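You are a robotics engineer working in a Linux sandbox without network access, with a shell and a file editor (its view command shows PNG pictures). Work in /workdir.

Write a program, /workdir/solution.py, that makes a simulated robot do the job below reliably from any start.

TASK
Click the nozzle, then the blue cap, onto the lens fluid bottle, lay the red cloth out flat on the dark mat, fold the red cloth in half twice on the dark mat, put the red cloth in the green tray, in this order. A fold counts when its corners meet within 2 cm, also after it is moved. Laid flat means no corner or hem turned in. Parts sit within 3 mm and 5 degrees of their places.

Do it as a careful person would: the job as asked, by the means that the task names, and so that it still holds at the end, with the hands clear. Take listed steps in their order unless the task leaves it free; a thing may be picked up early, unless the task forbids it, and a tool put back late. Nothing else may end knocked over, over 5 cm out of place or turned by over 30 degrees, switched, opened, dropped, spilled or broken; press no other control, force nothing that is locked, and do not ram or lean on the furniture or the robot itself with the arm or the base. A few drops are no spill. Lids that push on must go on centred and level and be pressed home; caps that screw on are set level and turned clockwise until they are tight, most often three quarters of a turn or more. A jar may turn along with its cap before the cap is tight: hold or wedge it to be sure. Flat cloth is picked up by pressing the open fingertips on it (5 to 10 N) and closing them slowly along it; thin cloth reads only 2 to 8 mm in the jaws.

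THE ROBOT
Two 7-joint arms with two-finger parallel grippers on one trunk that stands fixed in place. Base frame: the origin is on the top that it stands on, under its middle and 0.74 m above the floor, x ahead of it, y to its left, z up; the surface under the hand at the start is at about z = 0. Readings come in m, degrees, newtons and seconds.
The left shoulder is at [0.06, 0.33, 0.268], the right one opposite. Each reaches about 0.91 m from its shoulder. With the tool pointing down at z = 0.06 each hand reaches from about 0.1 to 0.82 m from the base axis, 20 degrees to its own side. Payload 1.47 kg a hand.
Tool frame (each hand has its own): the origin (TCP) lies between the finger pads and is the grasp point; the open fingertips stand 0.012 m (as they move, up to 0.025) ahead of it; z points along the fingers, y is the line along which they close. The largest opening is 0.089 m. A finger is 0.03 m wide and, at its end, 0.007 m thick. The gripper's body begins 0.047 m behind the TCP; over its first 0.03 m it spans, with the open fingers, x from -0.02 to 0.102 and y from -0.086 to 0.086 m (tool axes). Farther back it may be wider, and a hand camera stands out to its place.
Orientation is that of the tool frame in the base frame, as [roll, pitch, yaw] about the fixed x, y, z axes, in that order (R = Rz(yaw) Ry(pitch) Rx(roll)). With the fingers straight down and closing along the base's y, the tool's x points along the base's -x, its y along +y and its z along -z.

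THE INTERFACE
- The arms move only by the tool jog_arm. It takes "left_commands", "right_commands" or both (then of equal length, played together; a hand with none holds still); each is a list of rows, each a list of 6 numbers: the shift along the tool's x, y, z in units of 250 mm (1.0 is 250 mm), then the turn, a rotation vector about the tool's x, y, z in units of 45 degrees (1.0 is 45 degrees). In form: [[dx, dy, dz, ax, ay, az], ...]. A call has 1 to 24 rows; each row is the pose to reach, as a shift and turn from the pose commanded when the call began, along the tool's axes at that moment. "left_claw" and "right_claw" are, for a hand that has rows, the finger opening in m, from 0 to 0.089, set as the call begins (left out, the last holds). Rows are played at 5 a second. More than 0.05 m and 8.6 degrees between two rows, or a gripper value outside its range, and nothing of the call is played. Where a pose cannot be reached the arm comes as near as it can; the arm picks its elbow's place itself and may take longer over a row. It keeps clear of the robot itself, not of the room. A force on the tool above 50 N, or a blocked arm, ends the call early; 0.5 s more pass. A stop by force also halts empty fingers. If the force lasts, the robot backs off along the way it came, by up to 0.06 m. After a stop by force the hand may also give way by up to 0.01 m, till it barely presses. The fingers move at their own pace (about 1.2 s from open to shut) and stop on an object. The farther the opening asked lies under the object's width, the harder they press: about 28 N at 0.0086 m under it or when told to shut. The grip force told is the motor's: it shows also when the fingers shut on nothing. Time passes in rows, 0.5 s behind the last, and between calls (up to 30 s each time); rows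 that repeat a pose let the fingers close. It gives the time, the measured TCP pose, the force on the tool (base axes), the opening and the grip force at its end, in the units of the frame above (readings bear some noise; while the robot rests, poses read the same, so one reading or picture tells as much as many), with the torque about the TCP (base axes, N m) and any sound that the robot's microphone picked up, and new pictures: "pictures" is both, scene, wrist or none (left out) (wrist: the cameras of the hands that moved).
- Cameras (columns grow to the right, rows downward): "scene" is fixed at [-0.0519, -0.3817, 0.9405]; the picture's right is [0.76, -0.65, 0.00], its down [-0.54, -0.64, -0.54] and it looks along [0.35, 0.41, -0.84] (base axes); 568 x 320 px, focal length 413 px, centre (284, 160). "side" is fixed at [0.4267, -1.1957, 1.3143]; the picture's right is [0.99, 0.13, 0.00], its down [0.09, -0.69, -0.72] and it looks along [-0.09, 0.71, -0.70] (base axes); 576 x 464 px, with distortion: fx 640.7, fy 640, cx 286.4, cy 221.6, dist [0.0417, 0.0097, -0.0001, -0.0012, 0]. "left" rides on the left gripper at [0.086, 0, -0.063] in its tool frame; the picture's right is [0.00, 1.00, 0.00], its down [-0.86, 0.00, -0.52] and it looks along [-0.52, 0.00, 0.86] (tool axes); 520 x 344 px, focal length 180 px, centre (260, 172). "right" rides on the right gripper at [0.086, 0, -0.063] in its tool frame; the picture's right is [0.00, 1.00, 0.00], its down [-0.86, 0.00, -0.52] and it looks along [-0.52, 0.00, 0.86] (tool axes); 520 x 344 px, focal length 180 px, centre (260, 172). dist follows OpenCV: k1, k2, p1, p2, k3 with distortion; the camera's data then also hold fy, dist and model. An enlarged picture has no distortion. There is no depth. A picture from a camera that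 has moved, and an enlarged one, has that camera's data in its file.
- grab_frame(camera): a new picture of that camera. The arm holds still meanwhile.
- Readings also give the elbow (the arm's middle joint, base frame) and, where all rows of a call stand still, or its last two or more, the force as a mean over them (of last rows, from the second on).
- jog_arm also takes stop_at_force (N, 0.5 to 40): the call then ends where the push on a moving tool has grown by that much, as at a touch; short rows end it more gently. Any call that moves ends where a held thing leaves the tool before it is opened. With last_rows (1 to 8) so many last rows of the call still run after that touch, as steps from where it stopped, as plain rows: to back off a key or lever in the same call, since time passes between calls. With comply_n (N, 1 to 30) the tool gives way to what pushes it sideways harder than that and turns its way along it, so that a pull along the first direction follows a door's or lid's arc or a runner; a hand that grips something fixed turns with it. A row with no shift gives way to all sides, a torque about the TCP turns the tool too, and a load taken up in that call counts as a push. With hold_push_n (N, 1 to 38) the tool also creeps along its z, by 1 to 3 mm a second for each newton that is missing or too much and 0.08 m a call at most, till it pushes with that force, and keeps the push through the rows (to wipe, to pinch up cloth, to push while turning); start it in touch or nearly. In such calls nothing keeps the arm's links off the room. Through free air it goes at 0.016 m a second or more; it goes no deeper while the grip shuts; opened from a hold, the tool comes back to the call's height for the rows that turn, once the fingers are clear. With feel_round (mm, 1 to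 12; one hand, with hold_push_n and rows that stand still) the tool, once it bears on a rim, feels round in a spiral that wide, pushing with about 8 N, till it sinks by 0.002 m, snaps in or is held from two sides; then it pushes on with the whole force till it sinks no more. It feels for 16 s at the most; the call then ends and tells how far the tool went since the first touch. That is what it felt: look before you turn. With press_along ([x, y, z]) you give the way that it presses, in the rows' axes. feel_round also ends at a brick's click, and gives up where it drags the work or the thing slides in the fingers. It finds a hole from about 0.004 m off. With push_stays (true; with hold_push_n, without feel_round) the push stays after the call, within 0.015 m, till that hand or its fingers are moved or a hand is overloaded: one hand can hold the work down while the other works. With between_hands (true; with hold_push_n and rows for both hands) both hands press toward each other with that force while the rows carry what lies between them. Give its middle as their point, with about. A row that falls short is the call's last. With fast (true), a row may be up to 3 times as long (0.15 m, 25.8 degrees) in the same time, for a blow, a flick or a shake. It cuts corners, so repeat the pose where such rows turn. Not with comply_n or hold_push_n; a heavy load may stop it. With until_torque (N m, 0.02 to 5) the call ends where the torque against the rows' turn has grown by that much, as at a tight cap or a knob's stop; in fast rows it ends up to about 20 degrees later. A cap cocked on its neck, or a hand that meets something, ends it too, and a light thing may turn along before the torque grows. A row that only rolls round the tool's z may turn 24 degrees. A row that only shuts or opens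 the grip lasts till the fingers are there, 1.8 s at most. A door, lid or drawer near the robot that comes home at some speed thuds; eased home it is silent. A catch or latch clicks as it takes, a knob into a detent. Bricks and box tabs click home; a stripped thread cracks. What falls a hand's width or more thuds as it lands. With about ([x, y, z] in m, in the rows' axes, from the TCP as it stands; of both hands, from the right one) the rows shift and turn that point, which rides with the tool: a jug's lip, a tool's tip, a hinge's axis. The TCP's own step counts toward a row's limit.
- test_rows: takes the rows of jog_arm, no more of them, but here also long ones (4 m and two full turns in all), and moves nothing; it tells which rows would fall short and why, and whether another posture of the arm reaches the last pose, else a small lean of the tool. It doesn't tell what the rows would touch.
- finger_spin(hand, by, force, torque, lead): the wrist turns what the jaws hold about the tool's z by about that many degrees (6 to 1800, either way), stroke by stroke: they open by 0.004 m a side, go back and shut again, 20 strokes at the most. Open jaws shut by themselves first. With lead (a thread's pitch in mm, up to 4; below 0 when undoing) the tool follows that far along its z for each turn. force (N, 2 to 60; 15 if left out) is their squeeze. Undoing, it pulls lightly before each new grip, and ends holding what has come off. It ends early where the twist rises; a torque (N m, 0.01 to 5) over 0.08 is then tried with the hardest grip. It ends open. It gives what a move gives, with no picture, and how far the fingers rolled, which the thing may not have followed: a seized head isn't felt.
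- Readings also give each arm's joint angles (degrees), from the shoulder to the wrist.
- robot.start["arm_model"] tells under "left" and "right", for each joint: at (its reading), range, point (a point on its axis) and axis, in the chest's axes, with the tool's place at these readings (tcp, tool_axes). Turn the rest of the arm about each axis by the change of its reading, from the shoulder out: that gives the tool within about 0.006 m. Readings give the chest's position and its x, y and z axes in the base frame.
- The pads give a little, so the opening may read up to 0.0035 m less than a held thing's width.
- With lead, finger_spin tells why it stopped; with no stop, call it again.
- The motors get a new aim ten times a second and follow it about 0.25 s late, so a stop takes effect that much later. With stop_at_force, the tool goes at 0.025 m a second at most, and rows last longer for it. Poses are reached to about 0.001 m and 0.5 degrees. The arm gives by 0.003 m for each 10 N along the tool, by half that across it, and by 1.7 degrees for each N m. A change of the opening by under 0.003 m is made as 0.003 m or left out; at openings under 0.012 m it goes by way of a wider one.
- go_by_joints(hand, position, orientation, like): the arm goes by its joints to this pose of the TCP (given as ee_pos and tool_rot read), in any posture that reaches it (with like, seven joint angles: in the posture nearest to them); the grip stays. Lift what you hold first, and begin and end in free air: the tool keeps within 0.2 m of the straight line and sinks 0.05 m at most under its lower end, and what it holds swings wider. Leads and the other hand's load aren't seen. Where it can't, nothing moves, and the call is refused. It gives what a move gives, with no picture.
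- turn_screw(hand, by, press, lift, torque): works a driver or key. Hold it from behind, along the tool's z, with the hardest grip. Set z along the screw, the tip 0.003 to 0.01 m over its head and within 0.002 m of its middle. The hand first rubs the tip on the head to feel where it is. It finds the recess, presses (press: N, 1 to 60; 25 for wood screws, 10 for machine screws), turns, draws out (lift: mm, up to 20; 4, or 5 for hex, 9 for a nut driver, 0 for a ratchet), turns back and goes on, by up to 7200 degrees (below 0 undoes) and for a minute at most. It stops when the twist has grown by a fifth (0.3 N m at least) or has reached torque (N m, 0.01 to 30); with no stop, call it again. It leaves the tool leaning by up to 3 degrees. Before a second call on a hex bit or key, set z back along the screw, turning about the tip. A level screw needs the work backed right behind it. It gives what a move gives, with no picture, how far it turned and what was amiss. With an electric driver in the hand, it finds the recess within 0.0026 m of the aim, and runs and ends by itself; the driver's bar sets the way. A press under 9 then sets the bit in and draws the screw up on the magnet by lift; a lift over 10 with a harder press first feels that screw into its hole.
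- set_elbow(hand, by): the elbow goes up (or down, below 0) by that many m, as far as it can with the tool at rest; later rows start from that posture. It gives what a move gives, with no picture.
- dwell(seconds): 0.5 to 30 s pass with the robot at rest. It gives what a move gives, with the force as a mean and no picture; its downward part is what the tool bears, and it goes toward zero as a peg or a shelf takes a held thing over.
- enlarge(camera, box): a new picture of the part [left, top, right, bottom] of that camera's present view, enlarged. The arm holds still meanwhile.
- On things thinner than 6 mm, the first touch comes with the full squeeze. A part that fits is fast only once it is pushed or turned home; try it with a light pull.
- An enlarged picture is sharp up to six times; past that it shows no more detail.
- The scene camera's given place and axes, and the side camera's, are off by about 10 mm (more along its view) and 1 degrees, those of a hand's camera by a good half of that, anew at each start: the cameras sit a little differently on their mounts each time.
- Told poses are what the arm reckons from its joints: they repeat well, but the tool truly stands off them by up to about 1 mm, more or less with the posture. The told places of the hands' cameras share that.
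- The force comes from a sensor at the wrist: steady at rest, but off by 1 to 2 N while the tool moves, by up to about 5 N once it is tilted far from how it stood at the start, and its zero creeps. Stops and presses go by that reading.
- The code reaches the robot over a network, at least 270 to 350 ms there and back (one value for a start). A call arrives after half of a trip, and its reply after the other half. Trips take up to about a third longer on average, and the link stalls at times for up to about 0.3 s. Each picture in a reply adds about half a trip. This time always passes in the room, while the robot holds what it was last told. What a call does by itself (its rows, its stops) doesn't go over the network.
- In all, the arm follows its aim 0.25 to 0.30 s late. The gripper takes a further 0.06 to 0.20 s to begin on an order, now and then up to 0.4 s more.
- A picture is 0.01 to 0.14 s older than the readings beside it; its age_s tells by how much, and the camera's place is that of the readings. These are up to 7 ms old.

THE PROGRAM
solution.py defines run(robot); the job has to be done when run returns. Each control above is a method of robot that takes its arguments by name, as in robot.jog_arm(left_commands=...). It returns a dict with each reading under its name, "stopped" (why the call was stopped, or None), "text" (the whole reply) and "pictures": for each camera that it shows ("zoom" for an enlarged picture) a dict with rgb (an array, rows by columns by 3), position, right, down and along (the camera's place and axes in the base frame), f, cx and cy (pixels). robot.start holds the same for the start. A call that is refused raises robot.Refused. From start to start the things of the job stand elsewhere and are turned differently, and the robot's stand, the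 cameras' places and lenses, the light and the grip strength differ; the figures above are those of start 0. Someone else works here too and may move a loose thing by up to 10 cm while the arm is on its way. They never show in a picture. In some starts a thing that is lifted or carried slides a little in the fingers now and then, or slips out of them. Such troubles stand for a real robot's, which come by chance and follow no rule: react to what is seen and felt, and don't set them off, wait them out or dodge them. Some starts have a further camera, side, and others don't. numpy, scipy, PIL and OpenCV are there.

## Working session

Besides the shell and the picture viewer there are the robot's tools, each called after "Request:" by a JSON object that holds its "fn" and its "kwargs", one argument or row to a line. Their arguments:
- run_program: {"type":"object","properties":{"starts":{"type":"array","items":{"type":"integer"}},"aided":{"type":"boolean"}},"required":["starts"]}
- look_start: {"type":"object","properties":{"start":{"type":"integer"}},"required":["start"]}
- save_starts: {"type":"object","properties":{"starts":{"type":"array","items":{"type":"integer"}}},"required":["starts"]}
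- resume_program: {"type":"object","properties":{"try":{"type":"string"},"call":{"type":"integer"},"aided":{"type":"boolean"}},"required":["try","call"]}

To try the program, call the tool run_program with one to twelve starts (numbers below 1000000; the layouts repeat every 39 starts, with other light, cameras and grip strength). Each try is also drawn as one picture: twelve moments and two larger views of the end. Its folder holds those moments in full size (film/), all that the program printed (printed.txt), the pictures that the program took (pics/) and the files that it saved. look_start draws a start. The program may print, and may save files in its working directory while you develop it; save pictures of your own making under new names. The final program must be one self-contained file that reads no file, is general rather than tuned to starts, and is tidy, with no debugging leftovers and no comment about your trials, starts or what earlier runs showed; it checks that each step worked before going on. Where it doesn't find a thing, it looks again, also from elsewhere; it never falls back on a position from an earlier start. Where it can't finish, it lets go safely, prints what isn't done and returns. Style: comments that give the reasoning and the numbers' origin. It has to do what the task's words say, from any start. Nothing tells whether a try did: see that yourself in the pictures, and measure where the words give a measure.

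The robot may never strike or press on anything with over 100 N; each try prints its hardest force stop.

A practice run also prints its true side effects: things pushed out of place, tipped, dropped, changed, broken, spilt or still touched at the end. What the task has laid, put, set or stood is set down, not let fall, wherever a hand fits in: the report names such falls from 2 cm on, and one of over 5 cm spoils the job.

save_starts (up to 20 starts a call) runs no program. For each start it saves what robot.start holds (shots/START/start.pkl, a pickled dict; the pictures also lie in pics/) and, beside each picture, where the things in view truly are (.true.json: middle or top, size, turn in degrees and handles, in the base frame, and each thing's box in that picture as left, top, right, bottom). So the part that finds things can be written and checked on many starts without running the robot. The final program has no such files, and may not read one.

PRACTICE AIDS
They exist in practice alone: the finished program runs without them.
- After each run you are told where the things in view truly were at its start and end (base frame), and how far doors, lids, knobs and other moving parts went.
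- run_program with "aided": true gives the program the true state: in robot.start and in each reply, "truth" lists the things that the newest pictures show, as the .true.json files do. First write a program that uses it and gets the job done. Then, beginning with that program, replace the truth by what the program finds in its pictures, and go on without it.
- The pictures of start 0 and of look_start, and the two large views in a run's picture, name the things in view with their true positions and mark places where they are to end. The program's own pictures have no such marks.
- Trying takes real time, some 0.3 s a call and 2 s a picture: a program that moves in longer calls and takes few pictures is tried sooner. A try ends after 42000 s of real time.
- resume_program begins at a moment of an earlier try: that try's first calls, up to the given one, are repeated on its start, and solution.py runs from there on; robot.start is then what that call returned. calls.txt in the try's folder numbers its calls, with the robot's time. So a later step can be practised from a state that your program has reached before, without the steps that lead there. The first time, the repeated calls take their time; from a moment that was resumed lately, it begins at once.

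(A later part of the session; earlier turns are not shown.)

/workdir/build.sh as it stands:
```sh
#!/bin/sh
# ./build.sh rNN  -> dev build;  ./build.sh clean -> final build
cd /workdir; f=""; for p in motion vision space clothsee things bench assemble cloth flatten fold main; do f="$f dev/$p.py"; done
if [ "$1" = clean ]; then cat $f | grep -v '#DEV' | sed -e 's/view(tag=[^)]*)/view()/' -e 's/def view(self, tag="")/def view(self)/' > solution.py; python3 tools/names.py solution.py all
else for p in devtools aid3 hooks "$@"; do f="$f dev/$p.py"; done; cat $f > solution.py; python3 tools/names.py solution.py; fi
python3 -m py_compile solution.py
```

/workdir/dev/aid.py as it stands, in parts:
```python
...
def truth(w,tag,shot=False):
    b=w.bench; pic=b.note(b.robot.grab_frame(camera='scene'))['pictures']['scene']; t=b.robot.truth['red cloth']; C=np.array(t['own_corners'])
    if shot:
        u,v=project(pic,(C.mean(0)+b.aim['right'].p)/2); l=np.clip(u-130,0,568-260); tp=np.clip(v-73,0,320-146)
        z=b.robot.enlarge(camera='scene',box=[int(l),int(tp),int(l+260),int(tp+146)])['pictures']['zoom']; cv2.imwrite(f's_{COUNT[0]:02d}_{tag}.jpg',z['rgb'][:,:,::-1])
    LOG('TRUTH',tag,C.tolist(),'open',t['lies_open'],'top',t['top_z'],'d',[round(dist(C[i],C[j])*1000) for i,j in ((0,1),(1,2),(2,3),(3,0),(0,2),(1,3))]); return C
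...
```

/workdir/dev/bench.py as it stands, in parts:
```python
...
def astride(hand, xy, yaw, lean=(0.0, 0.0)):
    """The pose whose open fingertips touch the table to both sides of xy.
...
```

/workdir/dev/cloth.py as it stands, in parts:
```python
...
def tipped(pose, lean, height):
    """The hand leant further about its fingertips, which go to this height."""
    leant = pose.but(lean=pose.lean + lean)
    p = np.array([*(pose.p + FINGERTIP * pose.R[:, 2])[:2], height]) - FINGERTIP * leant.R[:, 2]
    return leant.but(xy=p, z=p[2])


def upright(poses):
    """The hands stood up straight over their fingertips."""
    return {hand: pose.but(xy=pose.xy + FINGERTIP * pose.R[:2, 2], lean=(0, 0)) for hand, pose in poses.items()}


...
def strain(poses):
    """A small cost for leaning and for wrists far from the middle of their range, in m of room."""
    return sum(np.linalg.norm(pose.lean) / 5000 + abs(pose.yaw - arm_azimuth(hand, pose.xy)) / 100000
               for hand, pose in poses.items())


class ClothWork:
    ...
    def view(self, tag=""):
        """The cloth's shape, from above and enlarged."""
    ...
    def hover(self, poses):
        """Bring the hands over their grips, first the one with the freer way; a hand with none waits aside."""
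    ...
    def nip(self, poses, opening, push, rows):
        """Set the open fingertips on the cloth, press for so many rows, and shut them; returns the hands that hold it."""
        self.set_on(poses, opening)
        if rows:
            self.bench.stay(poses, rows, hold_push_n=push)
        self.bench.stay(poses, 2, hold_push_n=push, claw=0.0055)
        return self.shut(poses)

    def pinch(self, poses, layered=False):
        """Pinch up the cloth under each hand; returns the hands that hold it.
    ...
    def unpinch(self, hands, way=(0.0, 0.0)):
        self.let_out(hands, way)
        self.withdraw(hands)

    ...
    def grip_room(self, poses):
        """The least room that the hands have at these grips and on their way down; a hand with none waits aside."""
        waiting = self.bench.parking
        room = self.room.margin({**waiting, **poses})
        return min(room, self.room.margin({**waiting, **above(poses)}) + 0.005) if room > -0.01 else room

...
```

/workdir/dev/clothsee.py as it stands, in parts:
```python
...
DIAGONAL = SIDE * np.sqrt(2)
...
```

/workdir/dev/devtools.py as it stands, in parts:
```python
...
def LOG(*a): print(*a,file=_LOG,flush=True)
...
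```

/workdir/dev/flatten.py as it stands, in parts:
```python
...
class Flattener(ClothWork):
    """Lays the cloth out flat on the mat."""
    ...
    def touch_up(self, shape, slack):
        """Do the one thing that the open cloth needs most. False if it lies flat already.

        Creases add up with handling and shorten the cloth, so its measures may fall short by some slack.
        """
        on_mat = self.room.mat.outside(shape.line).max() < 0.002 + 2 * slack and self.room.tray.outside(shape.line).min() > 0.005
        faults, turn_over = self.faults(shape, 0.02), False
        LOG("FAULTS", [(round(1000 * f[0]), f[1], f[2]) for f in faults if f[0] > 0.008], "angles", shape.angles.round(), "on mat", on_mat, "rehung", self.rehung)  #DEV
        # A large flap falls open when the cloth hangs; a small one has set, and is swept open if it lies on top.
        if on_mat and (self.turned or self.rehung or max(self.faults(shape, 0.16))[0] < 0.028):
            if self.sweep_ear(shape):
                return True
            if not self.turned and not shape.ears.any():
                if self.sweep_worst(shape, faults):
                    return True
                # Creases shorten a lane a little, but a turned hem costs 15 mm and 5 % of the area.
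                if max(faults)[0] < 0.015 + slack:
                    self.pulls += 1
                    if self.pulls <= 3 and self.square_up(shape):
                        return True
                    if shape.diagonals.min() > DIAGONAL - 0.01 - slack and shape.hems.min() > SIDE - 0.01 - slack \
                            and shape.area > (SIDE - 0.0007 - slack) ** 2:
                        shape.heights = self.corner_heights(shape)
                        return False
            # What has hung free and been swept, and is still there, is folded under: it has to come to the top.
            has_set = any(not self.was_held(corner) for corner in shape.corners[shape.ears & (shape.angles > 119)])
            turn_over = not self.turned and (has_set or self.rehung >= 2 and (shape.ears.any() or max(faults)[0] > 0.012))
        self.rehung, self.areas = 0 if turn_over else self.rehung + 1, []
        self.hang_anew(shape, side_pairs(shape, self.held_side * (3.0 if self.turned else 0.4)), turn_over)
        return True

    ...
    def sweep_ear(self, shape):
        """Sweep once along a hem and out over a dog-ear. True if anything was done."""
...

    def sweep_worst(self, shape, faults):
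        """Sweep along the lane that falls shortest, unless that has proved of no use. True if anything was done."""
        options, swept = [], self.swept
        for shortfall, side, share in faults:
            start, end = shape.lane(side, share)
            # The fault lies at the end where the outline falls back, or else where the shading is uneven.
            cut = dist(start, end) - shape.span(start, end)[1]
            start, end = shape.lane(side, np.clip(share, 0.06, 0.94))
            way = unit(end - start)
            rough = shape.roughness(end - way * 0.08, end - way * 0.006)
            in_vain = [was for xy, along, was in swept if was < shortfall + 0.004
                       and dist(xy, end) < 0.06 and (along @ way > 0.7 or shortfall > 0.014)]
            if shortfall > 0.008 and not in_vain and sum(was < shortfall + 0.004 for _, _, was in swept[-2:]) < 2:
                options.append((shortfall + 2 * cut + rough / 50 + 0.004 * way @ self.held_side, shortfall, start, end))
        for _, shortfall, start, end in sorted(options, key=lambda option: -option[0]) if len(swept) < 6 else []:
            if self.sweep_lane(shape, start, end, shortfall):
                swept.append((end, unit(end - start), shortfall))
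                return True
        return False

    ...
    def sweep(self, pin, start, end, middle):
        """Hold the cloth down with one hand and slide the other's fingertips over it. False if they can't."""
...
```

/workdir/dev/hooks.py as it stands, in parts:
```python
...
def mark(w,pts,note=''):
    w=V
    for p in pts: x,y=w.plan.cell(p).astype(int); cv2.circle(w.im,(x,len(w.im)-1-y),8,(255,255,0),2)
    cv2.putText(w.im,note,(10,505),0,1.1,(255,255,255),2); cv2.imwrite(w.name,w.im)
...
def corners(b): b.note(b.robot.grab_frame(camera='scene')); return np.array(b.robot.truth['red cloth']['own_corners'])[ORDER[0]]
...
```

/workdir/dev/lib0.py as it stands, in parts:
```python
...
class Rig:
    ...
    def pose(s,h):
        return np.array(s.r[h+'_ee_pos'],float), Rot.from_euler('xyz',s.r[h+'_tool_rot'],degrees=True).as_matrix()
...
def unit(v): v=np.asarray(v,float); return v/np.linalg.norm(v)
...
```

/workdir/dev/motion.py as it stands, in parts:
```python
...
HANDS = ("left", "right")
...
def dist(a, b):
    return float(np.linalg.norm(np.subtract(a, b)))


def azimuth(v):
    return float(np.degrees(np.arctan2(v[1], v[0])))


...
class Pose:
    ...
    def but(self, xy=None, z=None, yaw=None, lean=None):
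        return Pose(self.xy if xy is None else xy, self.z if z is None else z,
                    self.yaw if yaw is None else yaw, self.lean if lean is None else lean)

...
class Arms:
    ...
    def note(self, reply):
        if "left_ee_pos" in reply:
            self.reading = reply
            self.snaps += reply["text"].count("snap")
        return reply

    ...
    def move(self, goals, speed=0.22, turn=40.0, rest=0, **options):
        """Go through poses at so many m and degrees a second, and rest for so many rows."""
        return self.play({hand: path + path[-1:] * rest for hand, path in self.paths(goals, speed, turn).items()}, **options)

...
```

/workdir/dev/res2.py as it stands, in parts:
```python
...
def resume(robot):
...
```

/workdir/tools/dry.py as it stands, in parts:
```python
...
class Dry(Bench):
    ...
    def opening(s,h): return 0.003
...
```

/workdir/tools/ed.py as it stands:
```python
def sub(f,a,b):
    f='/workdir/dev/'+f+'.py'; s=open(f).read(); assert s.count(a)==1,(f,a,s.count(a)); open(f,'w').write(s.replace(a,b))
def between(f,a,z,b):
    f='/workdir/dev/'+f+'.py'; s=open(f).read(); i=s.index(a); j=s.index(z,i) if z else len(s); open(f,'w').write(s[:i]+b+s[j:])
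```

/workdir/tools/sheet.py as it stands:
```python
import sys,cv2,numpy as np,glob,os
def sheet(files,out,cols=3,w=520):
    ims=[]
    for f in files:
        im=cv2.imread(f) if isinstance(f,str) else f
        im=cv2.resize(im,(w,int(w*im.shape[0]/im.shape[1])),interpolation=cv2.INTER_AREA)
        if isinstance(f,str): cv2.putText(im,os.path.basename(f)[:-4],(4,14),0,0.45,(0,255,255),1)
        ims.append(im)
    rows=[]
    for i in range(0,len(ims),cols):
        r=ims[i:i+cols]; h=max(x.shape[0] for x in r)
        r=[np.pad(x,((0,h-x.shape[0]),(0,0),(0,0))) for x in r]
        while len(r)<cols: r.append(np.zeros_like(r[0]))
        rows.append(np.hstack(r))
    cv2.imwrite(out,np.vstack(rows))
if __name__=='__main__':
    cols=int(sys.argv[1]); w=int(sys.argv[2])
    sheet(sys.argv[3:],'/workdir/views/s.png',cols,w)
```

View /workdir/views/s.png

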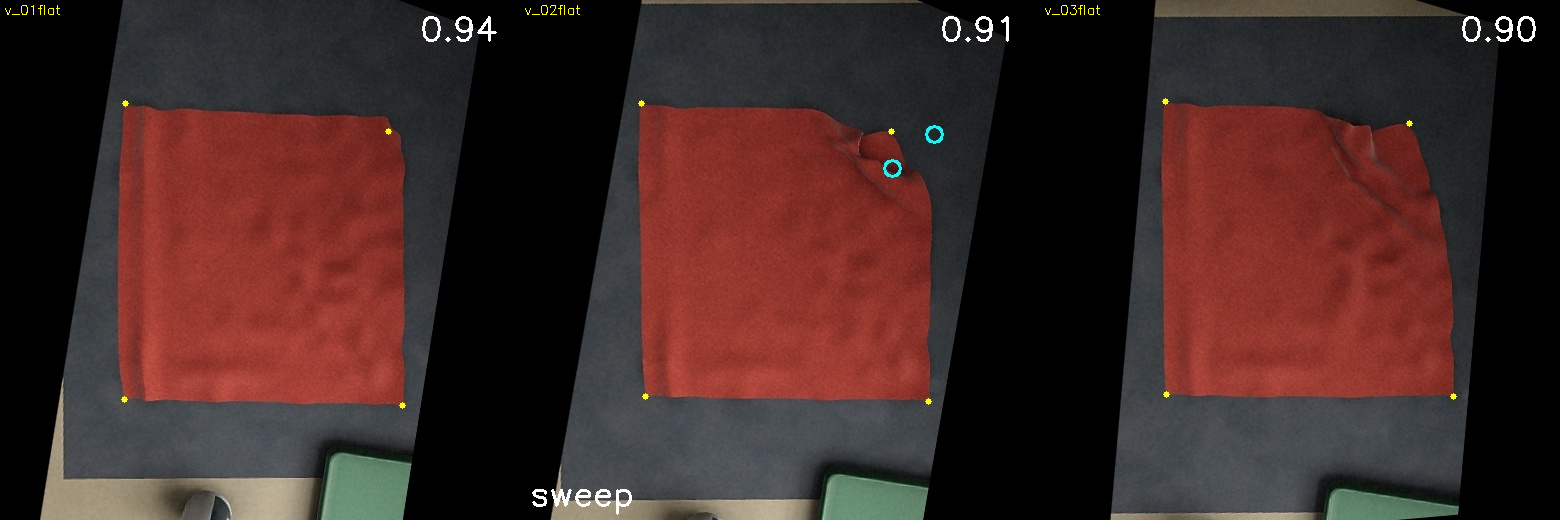

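```bash
cd /workdir && cat > dev/r48.py <<'EOF'
RESUME=open('/workdir/resume.txt').read().strip()
def experiment(fo,closed,spec):
    b=fo.bench; fl=Flattener(b); sh=fl.view(tag='flat')
    for D,h,run_,mode in spec['tries']:
        k=int(np.argmax(sh.missing)); c=sh.corners[k]; out=unit(c-sh.middle); m=sh.missing[k]; j=int(np.argmax(sh.C[:,:2]@out))
        print('missing',(sh.missing*1000).round(),sh.angles.round(),'try',D,h,run_,mode)
        if not sh.ears[k] or m>0.06: break
        def show(tag):
            b.note(b.robot.grab_frame(camera='scene')); q=np.array(b.robot.truth['red cloth']['own_corners'])[j]; p=b.aim[hand]
            print(' %s out %.0f/%.0f z %.0f;'%(tag,1000*(q[:2]-p.xy)@out,1000*(q[:2]-c)@out,q[2]*1000),end='')
        opts=[{hd:astride(hd,c-out*(2*m+D/1000),azimuth(out)+t)} for hd in HANDS for t in (90,-90)]
        poses=max(opts,key=lambda p:min(fl.grip_room(p),0.01)-strain(p)); hand,=poses; pose=poses[hand]
        fl.hover(poses); show('over'); fl.nip(poses,0.045,6,2); show('pinch')
        up=tipped(pose,out*0,m+h/1000); b.move({hand:up},speed=0.08,rest=2); show('up')
        low=tipped(pose.but(xy=pose.xy-out*(m+run_/1000)),out*0,0.004); b.move({hand:low},speed=0.05,rest=1); show('low')
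        fl.unpinch([hand],out); show('open'); sh=fl.view(tag='flat')
        a,t=(sh.line[np.argmax(sh.line@w)] for w in (-out,out)); way=unit(t-a)
        print(fl.sweep(a+way*0.04,t-way*0.02,a+way*(DIAGONAL+0.012),sh.middle),end='')
        show('end'); print(); sh=fl.view(tag='flat')
    print('missing',(sh.missing*1000).round(),sh.angles.round(),(sh.diagonals*1000).round(),(sh.C[:,2]*1000).round())
EOF
printf "tries=[(30,7,0,'slide')]\ntries=[(30,7,0,'slide'),(30,15,15,'slide')]\n" > queue.txt; ./build.sh res2 r48; grep -n "^LOOK\|^PAIR" runs/110_start34/log.txt | cut -c1-130 | head -30;  for s in 109_start113 109_start30 109_start50 109_start53 110_start28; do echo $s; grep  "^LOOK\|^PAIR" runs/$s/log.txt | grep -B3 -m1 "over True" | cut -c1-140; done
```

```text
17:LOOK 1 flat call 22 t 43.7 area 0.298 open 0.29 top 0.047 sides [156. 250. 156. 250.] miss [44. 35. 11. 55.] d [68, 162, 185, 1
18:PAIR 3 h 0.17 worth 2.44 over False
46:LOOK 2 flat call 48 t 110.2 area 0.451 open 0.43 top 0.051 sides [226. 245. 226. 245.] miss [108.  33.   2.  36.] d [27, 195, 2
47:PAIR None 2 0.25 worth 3.11 over False
74:LOOK 3 flat call 73 t 165.2 area 0.687 open 0.66 top 0.035 sides [284. 284. 284. 284.] miss [ 56. 101.  35.   7.] d [102, 242, 
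75:PAIR 3 2 0.28 worth 3.60 over False
102:LOOK 4 flat call 98 t 216.5 area 0.953 open 0.91 top 0.017 sides [278. 282. 276. 295.] miss [1. 9. 1. 9.] d [275, 271, 285, 28
120:LOOK 5 flat call 115 t 251.8 area 0.985 open 0.93 top 0.013 sides [294. 279. 288. 293.] miss [ 3.  9.  5. 11.] d [273, 278, 28
137:LOOK 6 flat call 131 t 282.8 area 0.996 open 0.95 top 0.012 sides [288. 281. 294. 296.] miss [2. 7. 6. 8.] d [271, 285, 289, 2
139:PAIR c0 c1 0.29 worth 6.73 over False
175:LOOK 7 flat call 164 t 358.9 area 0.872 open 0.83 top 0.022 sides [290. 247. 269. 299.] miss [16.  2. 25. 48.] d [212, 261, 26
192:LOOK 8 flat call 180 t 390.2 area 0.943 open 0.89 top 0.02 sides [288. 286. 277. 291.] miss [12.  1.  7. 46.] d [221, 261, 285
209:LOOK 9 flat call 196 t 422.4 area 0.960 open 0.92 top 0.011 sides [287. 289. 276. 294.] miss [ 8. -0.  7. 35.] d [242, 266, 28
211:PAIR c0 c1 0.28 worth 6.39 over True
238:LOOK 10 flat call 221 t 477.5 area 0.904 open 0.87 top 0.017 sides [262. 286. 260. 295.] miss [ 3. 14. -0.  5.] d [278, 221, 2
240:PAIR c1 c2 0.28 worth 8.31 over False
267:LOOK 11 flat call 246 t 531.8 area 0.996 open 0.96 top 0.011 sides [285. 290. 284. 296.] miss [3. 5. 0. 4.] d [289, 282, 290, 
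284:LOOK 12 flat call 262 t 564.2 area 1.016 open 0.97 top 0.01 sides [284. 292. 295. 295.] miss [ 2.  4. -1.  4.] d [291, 284, 28
302:LOOK 13 flat call 278 t 593.6 area 1.039 open 0.98 top 0.008 sides [291. 295. 294. 298.] miss [ 1.  4. -3.  4.] d [293, 294, 2
320:LOOK 14 flat call 294 t 624.6 area 1.034 open 0.99 top 0.008 sides [290. 295. 293. 297.] miss [ 0.  5. -2.  2.] d [290, 293, 2
355:LOOK 15 strip call 325 t 689.5 area 0.520 open 0.51 top 0.008 sides [146. 299. 146. 295.] miss [-0.  6.  1. -0.] d [291, 4, 29
406:LOOK 16 packet call 371 t 773.7 area 0.290 open 0.29 top 0.021 sides [151. 143. 173. 169.] miss [10. 10.  3. 28.] d [18, 14, 1
429:LOOK 17 packet call 392 t 823.0 area 0.291 open 0.28 top 0.027 sides [157. 170. 140. 180.] miss [10. 17. 18. 32.] d [38, 64, 3
432:LOOK 18 flat call 395 t 825.4 area 0.291 open 0.28 top 0.027 sides [156. 170. 140. 180.] miss [10. 16. 18. 32.] d [38, 64, 39,
490:LOOK 19 flat call 448 t 936.4 area 0.351 open 0.33 top 0.042 sides [143. 214. 114. 310.] miss [31.  4. 19. 33.] d [57, 150, 30
109_start113
PAIR c2 c3 0.26 worth 5.73 over False
LOOK 4 flat call 297 t 449.0 area 0.991 open 0.96 top 0.016 sides [285. 287. 293. 291.] miss [17.  3.  6.  6.] d [265, 270, 289, 283, 396, 3
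LOOK 5 flat call 313 t 480.4 area 0.996 open 0.96 top 0.016 sides [288. 287. 286. 296.] miss [13.  4.  3.  6.] d [273, 275, 289, 280, 399, 3
PAIR c1 c2 0.28 worth 6.09 over True
109_start30
LOOK 8 flat call 329 t 555.2 area 1.002 open 0.95 top 0.019 sides [281. 297. 292. 291.] miss [ 3.  3.  5. 17.] d [285, 262, 277, 292, 416, 3
LOOK 9 flat call 345 t 590.1 area 1.010 open 0.96 top 0.01 sides [282. 296. 296. 289.] miss [ 2.  4.  4. 11.] d [280, 272, 278, 294, 416, 37
LOOK 10 flat call 361 t 617.7 area 1.021 open 0.97 top 0.009 sides [284. 294. 296. 296.] miss [ 3.  4.  2. 13.] d [275, 281, 280, 293, 416, 
PAIR c0 c1 0.28 worth 6.31 over True
109_start50
LOOK 6 flat call 291 t 493.0 area 1.001 open 0.96 top 0.014 sides [278. 298. 297. 292.] miss [ 5. 13. 10.  4.] d [287, 290, 271, 264, 402, 3
LOOK 7 flat call 307 t 525.0 area 0.989 open 0.95 top 0.01 sides [285. 295. 291. 284.] miss [10. 15.  9.  4.] d [283, 288, 266, 263, 400, 37
LOOK 8 flat call 322 t 552.9 area 0.999 open 0.95 top 0.011 sides [288. 297. 289. 287.] miss [ 9. 22.  4.  4.] d [281, 290, 271, 262, 405, 3
PAIR c2 c3 0.28 worth 6.28 over True
109_start53
LOOK 11 flat call 343 t 615.6 area 0.969 open 0.93 top 0.015 sides [289. 283. 282. 281.] miss [ 7. -1.  1.  2.] d [283, 283, 278, 287, 408, 
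LOOK 12 flat call 359 t 645.0 area 0.956 open 0.91 top 0.015 sides [280. 279. 285. 283.] miss [ 5. -2.  4.  3.] d [274, 283, 281, 286, 409, 
LOOK 13 flat call 375 t 678.4 area 0.962 open 0.92 top 0.015 sides [289. 271. 297. 277.] miss [9. 0. 8. 3.] d [274, 282, 282, 287, 410, 385]
PAIR c3 c0 0.28 worth 6.60 over True
110_start28
LOOK 13 flat call 271 t 551.5 area 0.939 open 0.91 top 0.016 sides [290. 297. 290. 297.] miss [10.  5.  7. 45.] d [285, 202, 291, 288, 403, 
LOOK 14 flat call 287 t 578.7 area 0.938 open 0.89 top 0.014 sides [289. 309. 282. 249.] miss [ 9.  7. 13. -1.] d [274, 201, 293, 288, 397, 
LOOK 15 flat call 303 t 612.1 area 0.917 open 0.88 top 0.015 sides [283. 300. 290. 241.] miss [ 4. -0. 17. -1.] d [279, 206, 283, 282, 397, 
PAIR c1 c2 0.29 worth 6.81 over True
```

Request:
{"fn": "resume_program", "kwargs": {
  "try": "110_start71",
  "call": 67,
  "aided": true
}}

```text
start 71: the program ran to its end; ended at 217 s after 41 calls; force stops 0; side effects: none; picture: runs/113_start71/film.png
truly, at the start (base frame, m): lens fluid bottle middle [0.325, -0.105, 0.037], turned 75.0 degrees; white dropper nozzle middle [0.085, -0.093, 0.014], turned 83.0 degrees; blue dropper cap middle [0.314, -0.189, 0.01], turned -108.0 degrees; red cloth middle [0.303, -0.299, 0.016], its own corners [[0.217, -0.235, 0.01], [0.269, -0.281, 0.001], [0.283, -0.427, 0.001], [0.428, -0.292, 0.001]], 31% lying open; dark mat top [0.405, 0.18, 0.0], turned 90.0 degrees; cloth tray top [0.538, -0.16, 0.004], turned -99.0 degrees; pegged wooden platter middle [0.305, -0.62, 0.019], turned -90.0 degrees; red spindle knob middle [0.12, -0.715, 0.01], turned 90.0 degrees; brass collar middle [0.12, -0.635, 0.004], turned 90.0 degrees; grey lens cup middle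 [0.12, -0.805, 0.011], turned 90.0 degrees; nylon glide ring middle [0.12, -0.545, 0.006], turned 90.0 degrees; iron carousel foot middle [0.315, -0.875, 0.042], turned -90.0 degrees; green tray middle [0.538, -0.16, 0.011], turned -99.0 degrees; blue-taped lens middle [0.215, -1.04, 0.029], turned -80.0 degrees
truly, at the end (base frame, m): lens fluid bottle middle [0.325, -0.105, 0.037], turned 75.0 degrees; white dropper nozzle middle [0.085, -0.093, 0.014], turned 83.0 degrees; blue dropper cap middle [0.314, -0.189, 0.01], turned -108.0 degrees; red cloth middle [0.405, 0.184, 0.001], its own corners [[0.544, 0.05, 0.008], [0.546, 0.335, 0.001], [0.271, 0.327, 0.001], [0.26, 0.032, 0.001]], 92% lying open; dark mat top [0.405, 0.18, 0.0], turned 90.0 degrees; cloth tray top [0.538, -0.16, 0.004], turned -99.0 degrees; pegged wooden platter middle [0.305, -0.62, 0.019], turned -90.0 degrees; nylon glide ring middle [0.12, -0.545, 0.006], turned 90.0 degrees; green tray middle [0.538, -0.16, 0.011], turned -99.0 degrees; brass collar middle [0.12, -0.635, 0.004], turned 90.0 degrees
tries=[(30,7,0,'slide')]
missing [15.  4.  6.  2.] [128.  96. 102.  96.] try 30 7 0 slide
 over out 40/-19 z 1; pinch out 31/-29 z 1; up out 28/-32 z 1; low out 35/-39 z 1; open out 52/3 z 1;True end out -13/49 z 1;
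missing [-3.  0.  5. -3.] [ 98.  95. 103.  86.] [413. 388.] [8. 1. 1. 1.]
t216
```

```bash
cd /workdir && python3 tools/sheet.py 3 520 runs/113_start71/v_0*flat.jpg
```

```text
(no output)
```

View /workdir/views/s.png

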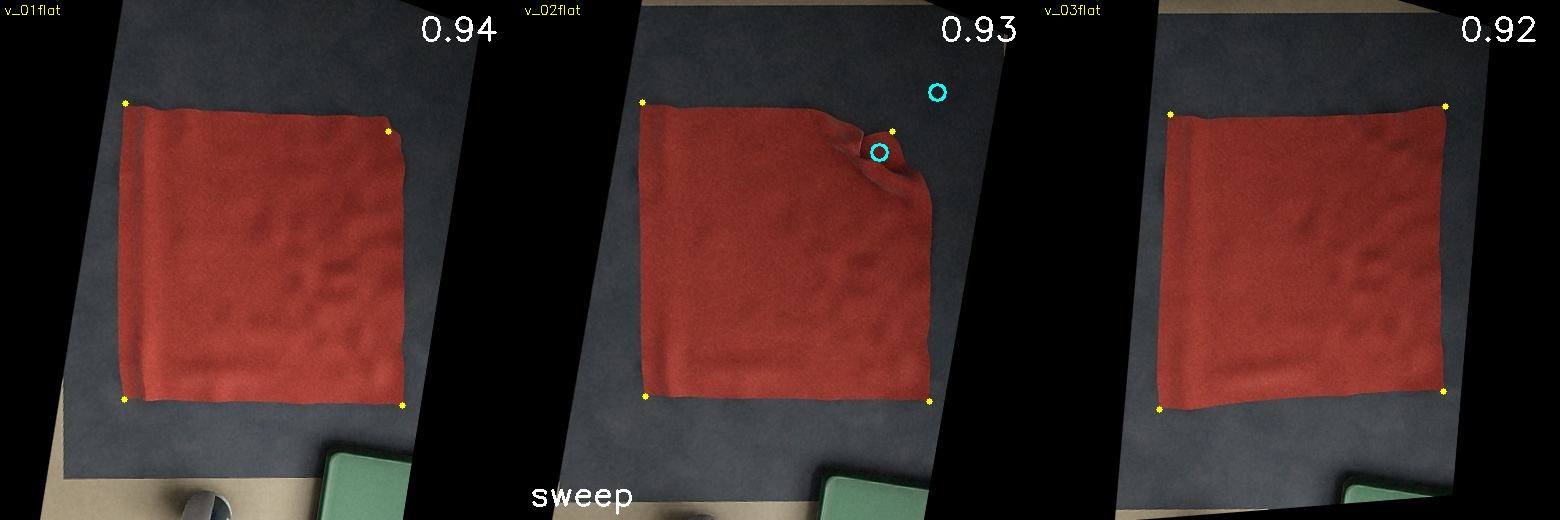

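```bash
cd /workdir && cat > /tmp/e.py <<'EOF'
exec(open('/workdir/tools/ed.py').read())
sub('flatten','''        # A large flap falls open when the cloth hangs; a small one has set, and is swept open if it lies on top.
''','''        # A large flap falls open when the cloth hangs. A small one has set: it is swept open if it lies on top,
        # and else lifted.
''')
sub('flatten','''            if self.sweep_ear(shape):
''','''            if self.sweep_ear(shape) or (not self.turned and self.lift_ear(shape)):
''')
sub('flatten','''            # What has hung free and been swept, and is still there, is folded under: it has to come to the top.
''','''            # What is still there after all this is folded under for good: it has to come to the top.
''')
sub('flatten','''    def sweep_worst(self, shape, faults):''','''    def lift_ear(self, shape):
        """Open a dog-ear that is folded under, in two tries at most. True if anything was done.

        Lifted just inside its tip, the ear springs half open. The hand then goes down and inward, and the
        tip stays behind on the mat.
        """
        for corner, size in zip(shape.corners[shape.ears], shape.missing[shape.ears]):
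            tries, out = sum(dist(corner, xy) < 0.09 for xy in self.lifted_ears), unit(corner - shape.middle)
            grips = [{hand: astride(hand, corner - out * (2 * size + 0.03), azimuth(out) + turn)}
                     for hand, turn in itertools.product(HANDS, (90, -90))]
            grip = max(grips, key=lambda grip: min(self.grip_room(grip), 0.01) - strain(grip))
            if tries == 2 or self.grip_room(grip) < 0:
                continue
            self.lifted_ears.append(corner)
            (hand, pose), = grip.items()
            mark(self, [pose.xy], "lift"); LOG("LIFT", hand, round(1000 * size), tries); OUT.append("E%.0f" % (1000 * size))  #DEV
            self.hover(grip)
            self.pinch(grip)
            run = 2 * size - 0.013 + 0.02 * tries
            self.bench.move({hand: tipped(pose, 0, max(run, 0.015) + 0.007)}, speed=0.08, rest=2)
            self.bench.move({hand: tipped(pose.but(xy=pose.xy - out * max(run, 0.015)), 0, 0.004)}, speed=0.05, rest=1)
            self.unpinch([hand], out)
            # That leaves a pleat across the diagonal.
            shape = self.view(tag="lifted")
            far, tip = (shape.line[np.argmax(shape.line @ way)] for way in (-out, out))
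            tip = min((other.xy for other in shape.tips), key=lambda xy: dist(xy, corner - out * run), default=tip)
            way = unit(tip - far)
            self.sweep(far + way * 0.04, tip - way * 0.02, far + way * (DIAGONAL - 0.015), shape.middle)
            return True
        return False

    def sweep_worst(self, shape, faults):''')
EOF
python3 /tmp/e.py; cat > dev/r49.py <<'EOF'
RESUME=open('/workdir/resume.txt').read().strip()
def experiment(fo,closed,spec):
    b=fo.bench; fl=Flattener(b)
    for _ in range(3):
        sh=fl.view(tag='flat'); print('missing',(sh.missing*1000).round(),sh.angles.round(),(sh.diagonals*1000).round(),(sh.C[:,2]*1000).round())
        if _==2 or not fl.lift_ear(sh): break
EOF
echo 110_start34 > resume.txt; echo "a=1" > queue.txt; ./build.sh res2 r49; sed -n 190,198p runs/110_start34/calls.txt | cut -c1-100
```

```text
190 413.9 s jog_arm
191 415.9 s jog_arm
192 418.0 s go_by_joints
193 420.3 s go_by_joints
194 422.4 s go_by_joints
195 422.8 s grab_frame
196 423.4 s enlarge
197 426.2 s go_by_joints
198 429.0 s go_by_joints
```

Request:
{"fn": "resume_program", "kwargs": {
  "try": "110_start34",
  "call": 194,
  "aided": true
}}

```text
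start 34: the program ran to its end; ended at 530 s after 53 calls; force stops 0; side effects: none; picture: runs/114_start34/film.png
truly, at the start (base frame, m): lens fluid bottle middle [0.283, -0.112, 0.037], turned 14.0 degrees; white dropper nozzle middle [0.097, 0.067, 0.014], turned 58.0 degrees; blue dropper cap middle [0.157, -0.095, 0.01], turned -1.0 degrees; red cloth middle [0.22, -0.252, 0.014], its own corners [[0.15, -0.183, 0.002], [0.15, -0.251, 0.001], [0.228, -0.393, 0.001], [0.31, -0.227, 0.001]], 29% lying open; dark mat top [0.355, 0.23, 0.0], turned 90.0 degrees; cloth tray top [0.509, -0.05, 0.004], turned -110.0 degrees; green tray middle [0.509, -0.05, 0.011], turned -110.0 degrees; pegged wooden platter middle [0.255, -0.57, 0.019], turned -90.0 degrees
truly, at the end (base frame, m): lens fluid bottle middle [0.283, -0.112, 0.037], turned 14.0 degrees; white dropper nozzle middle [0.097, 0.067, 0.014], turned 58.0 degrees; blue dropper cap middle [0.157, -0.095, 0.01], turned -1.0 degrees; red cloth middle [0.264, 0.328, 0.018], its own corners [[0.22, 0.298, 0.001], [0.333, 0.283, 0.004], [0.321, 0.373, 0.001], [0.2, 0.365, 0.003]], 24% lying open; dark mat top [0.355, 0.23, 0.0], turned 90.0 degrees; cloth tray top [0.509, -0.05, 0.004], turned -110.0 degrees; pegged wooden platter middle [0.255, -0.57, 0.019], turned -90.0 degrees; nylon glide ring middle [0.07, -0.495, 0.006], turned 90.0 degrees; folded green t-shirt middle [0.255, 0.601, 0.03], turned -89.0 degrees; brass collar middle [0.07, -0.585, 0.004], turned 90.0 degrees; folded orange t-shirt middle [0.261, 0.606, 0.01], turned -91.0 degrees
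a=1
missing [ 9. -0.  7. 35.] [113.  95.  86. 136.] [407. 362.] [1. 1. 1. 2.]
missing [  8.  12.   2. 132.] [114.  95.  95. 148.] [399. 271.] [1. 1. 1. 1.]
missing [25.  4. 32.  7.] [100. 120.  61. 127.] [197. 181.] [1. 4. 1. 3.]
E35 E132 t529
```

```bash
cd /workdir && python3 tools/sheet.py 3 520 runs/114_start34/v_0*.jpg
```

```text
(no output)
```

View /workdir/views/s.png

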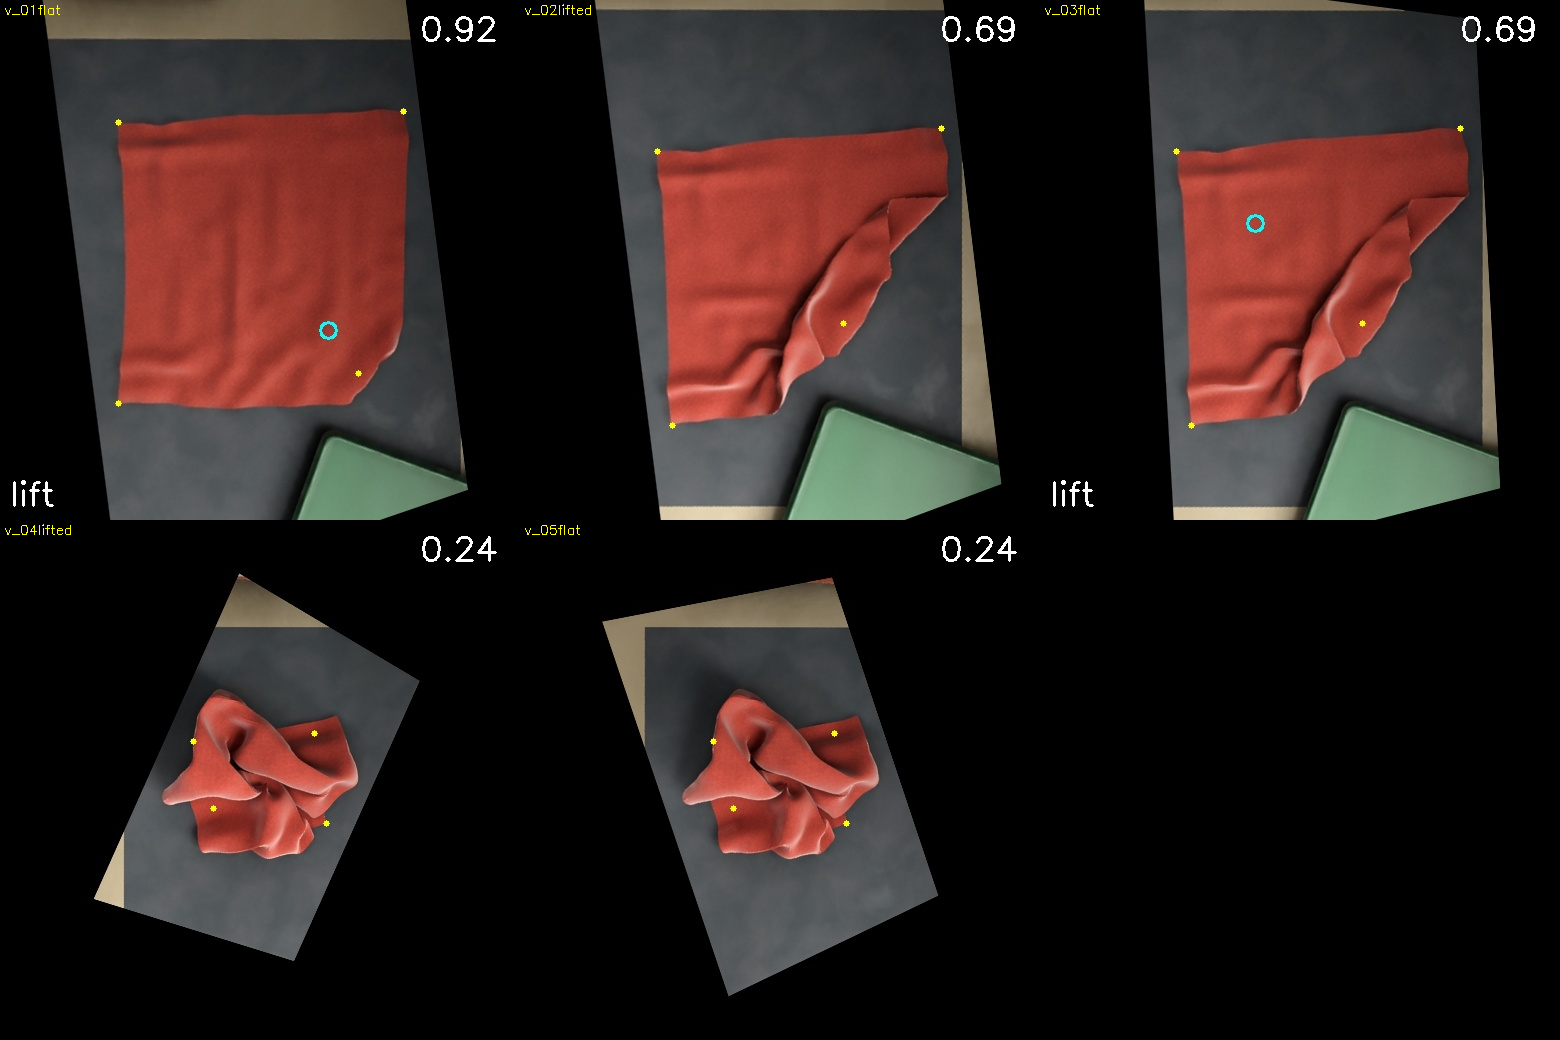

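```bash
cd /workdir && cat > dev/r48.py <<'EOF'
RESUME=open('/workdir/resume.txt').read().strip()
def experiment(fo,closed,spec):
    b=fo.bench; fl=Flattener(b); sh=fl.view(tag='flat')
    for D,h,run_,lean in spec['tries']:
        k=int(np.argmax(sh.missing)); c=sh.corners[k]; out=unit(c-sh.middle); m=sh.missing[k]; j=int(np.argmax(sh.C[:,:2]@out))
        print('missing',(sh.missing*1000).round(),sh.angles.round(),'try',D,h,run_,lean)
        if not sh.ears[k] or m>0.06: break
        def show(tag):
            b.note(b.robot.grab_frame(camera='scene')); q=np.array(b.robot.truth['red cloth']['own_corners'])[j]; p=upright(b.aim)[hand]
            print(' %s out %.0f/%.0f z %.0f w%.0f;'%(tag,1000*(q[:2]-p.xy)@out,1000*(q[:2]-c)@out,q[2]*1000,b.opening(hand)*1e4),end='')
        opts=[{hd:astride(hd,c-out*(m+D/1000),azimuth(out)+t)} for hd in HANDS for t in (90,-90)]
        poses=max(opts,key=lambda p:min(fl.grip_room(p),0.01)-strain(p)); hand,=poses; pose=poses[hand]
        fl.hover(poses); show('over'); fl.nip(poses,0.045,6,2); show('pinch')
        up=tipped(pose,out*lean,m+h/1000); b.move({hand:up},speed=0.08,rest=2); show('up')
        mid=tipped(pose.but(xy=pose.xy-out*(m+run_/1000)/2),out*lean,(m+h/1000)/2); b.move({hand:mid},speed=0.05,rest=1); show('mid')
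        low=tipped(pose.but(xy=pose.xy-out*(m+run_/1000)),out*0,0.004); b.move({hand:low},speed=0.05,rest=1); show('low')
        fl.unpinch([hand],out); show('open'); sh=fl.view(tag='flat')
    print('missing',(sh.missing*1000).round(),sh.angles.round(),(sh.diagonals*1000).round(),(sh.C[:,2]*1000).round())
EOF
printf "tries=[(40,5,0,30)]\n" > queue.txt; ./build.sh res2 r48
```

```text
(no output)
```

Request:
{"fn": "resume_program", "kwargs": {
  "try": "110_start34",
  "call": 194,
  "aided": true
}}

```text
start 34: the program ran to its end; ended at 471 s after 32 calls; force stops 0; side effects: none; picture: runs/115_start34/film.png
truly, at the start (base frame, m): lens fluid bottle middle [0.283, -0.112, 0.037], turned 14.0 degrees; white dropper nozzle middle [0.097, 0.067, 0.014], turned 58.0 degrees; blue dropper cap middle [0.157, -0.095, 0.01], turned -1.0 degrees; red cloth middle [0.22, -0.252, 0.014], its own corners [[0.15, -0.183, 0.002], [0.15, -0.251, 0.001], [0.228, -0.393, 0.001], [0.31, -0.227, 0.001]], 29% lying open; dark mat top [0.355, 0.23, 0.0], turned 90.0 degrees; cloth tray top [0.509, -0.05, 0.004], turned -110.0 degrees; green tray middle [0.509, -0.05, 0.011], turned -110.0 degrees; pegged wooden platter middle [0.255, -0.57, 0.019], turned -90.0 degrees
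truly, at the end (base frame, m): lens fluid bottle middle [0.283, -0.112, 0.037], turned 14.0 degrees; white dropper nozzle middle [0.097, 0.067, 0.014], turned 58.0 degrees; blue dropper cap middle [0.157, -0.095, 0.01], turned -1.0 degrees; red cloth middle [0.387, 0.25, 0.003], its own corners [[0.245, 0.104, 0.001], [0.469, 0.145, 0.001], [0.532, 0.392, 0.001], [0.243, 0.386, 0.002]], 88% lying open; dark mat top [0.355, 0.23, 0.0], turned 90.0 degrees; cloth tray top [0.509, -0.05, 0.004], turned -110.0 degrees; pegged wooden platter middle [0.255, -0.57, 0.019], turned -90.0 degrees; nylon glide ring middle [0.07, -0.495, 0.006], turned 90.0 degrees; brass collar middle [0.07, -0.585, 0.004], turned 90.0 degrees
tries=[(40,5,0,30)]
missing [ 9. -1.  7. 35.] [113.  95.  86. 136.] try 40 5 0 30
 over out 28/-47 z 1 w890; pinch out 9/-66 z 1 w16; up out 14/-61 z 1 w16; mid out 18/-74 z 1 w16; low out 13/-97 z 1 w16; open out 32/-53 z 1 w890;missing [11.  1. 12. 35.] [115.  95.  93. 126.] [405. 350.] [1. 1. 1. 2.]
t470
```

```bash
cd /workdir && python3 tools/sheet.py 2 420 runs/115_start34/v_0*.jpg
```

```text
(no output)
```

View /workdir/views/s.png

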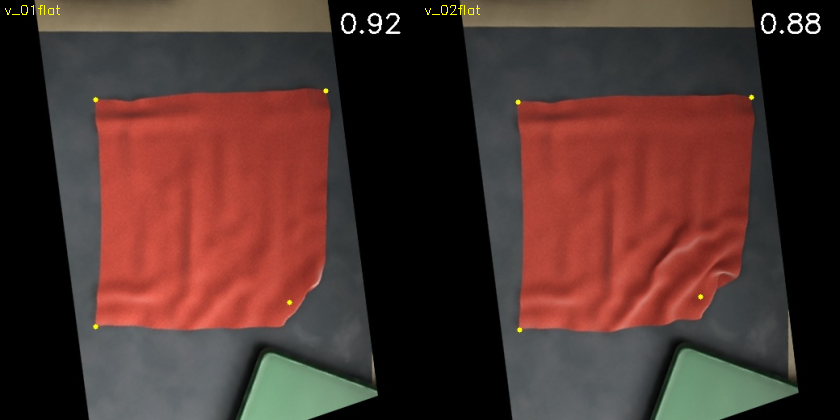

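```bash
cd /workdir && printf "tries=[(40,30,30,30)]\n" > queue.txt; ./build.sh res2 r48
```

```text
(no output)
```

Request:
{"fn": "resume_program", "kwargs": {
  "try": "110_start34",
  "call": 194,
  "aided": true
}}

```text
start 34: the program ran to its end; ended at 470 s after 32 calls; force stops 0; side effects: none; picture: runs/116_start34/film.png
truly, at the start (base frame, m): lens fluid bottle middle [0.283, -0.112, 0.037], turned 14.0 degrees; white dropper nozzle middle [0.097, 0.067, 0.014], turned 58.0 degrees; blue dropper cap middle [0.157, -0.095, 0.01], turned -1.0 degrees; red cloth middle [0.22, -0.252, 0.014], its own corners [[0.15, -0.183, 0.002], [0.15, -0.251, 0.001], [0.228, -0.393, 0.001], [0.31, -0.227, 0.001]], 29% lying open; dark mat top [0.355, 0.23, 0.0], turned 90.0 degrees; cloth tray top [0.509, -0.05, 0.004], turned -110.0 degrees; green tray middle [0.509, -0.05, 0.011], turned -110.0 degrees; pegged wooden platter middle [0.255, -0.57, 0.019], turned -90.0 degrees
truly, at the end (base frame, m): lens fluid bottle middle [0.283, -0.112, 0.037], turned 14.0 degrees; white dropper nozzle middle [0.097, 0.067, 0.014], turned 58.0 degrees; blue dropper cap middle [0.157, -0.095, 0.01], turned -1.0 degrees; red cloth middle [0.405, 0.229, 0.003], its own corners [[0.272, 0.074, 0.001], [0.499, 0.163, 0.013], [0.547, 0.373, 0.001], [0.261, 0.351, 0.002]], 78% lying open; dark mat top [0.355, 0.23, 0.0], turned 90.0 degrees; cloth tray top [0.509, -0.05, 0.004], turned -110.0 degrees; pegged wooden platter middle [0.255, -0.57, 0.019], turned -90.0 degrees; nylon glide ring middle [0.07, -0.495, 0.006], turned 90.0 degrees; brass collar middle [0.07, -0.585, 0.004], turned 90.0 degrees
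tries=[(40,30,30,30)]
missing [ 9. -1.  7. 35.] [113.  95.  86. 136.] try 40 30 30 30
 over out 28/-47 z 1 w890; pinch out 8/-67 z 1 w16; up out 12/-63 z 23 w16; mid out 24/-83 z 3 w16; low out 45/-95 z 12 w16; open out 70/-45 z 13 w890;missing [  7.  16.   2. 101.] [113.  94.  89. 108.] [405. 303.] [ 1. 13.  1.  2.]
t469
```

```bash
cd /workdir && python3 tools/sheet.py 2 420 runs/116_start34/v_0*.jpg
```

```text
(no output)
```

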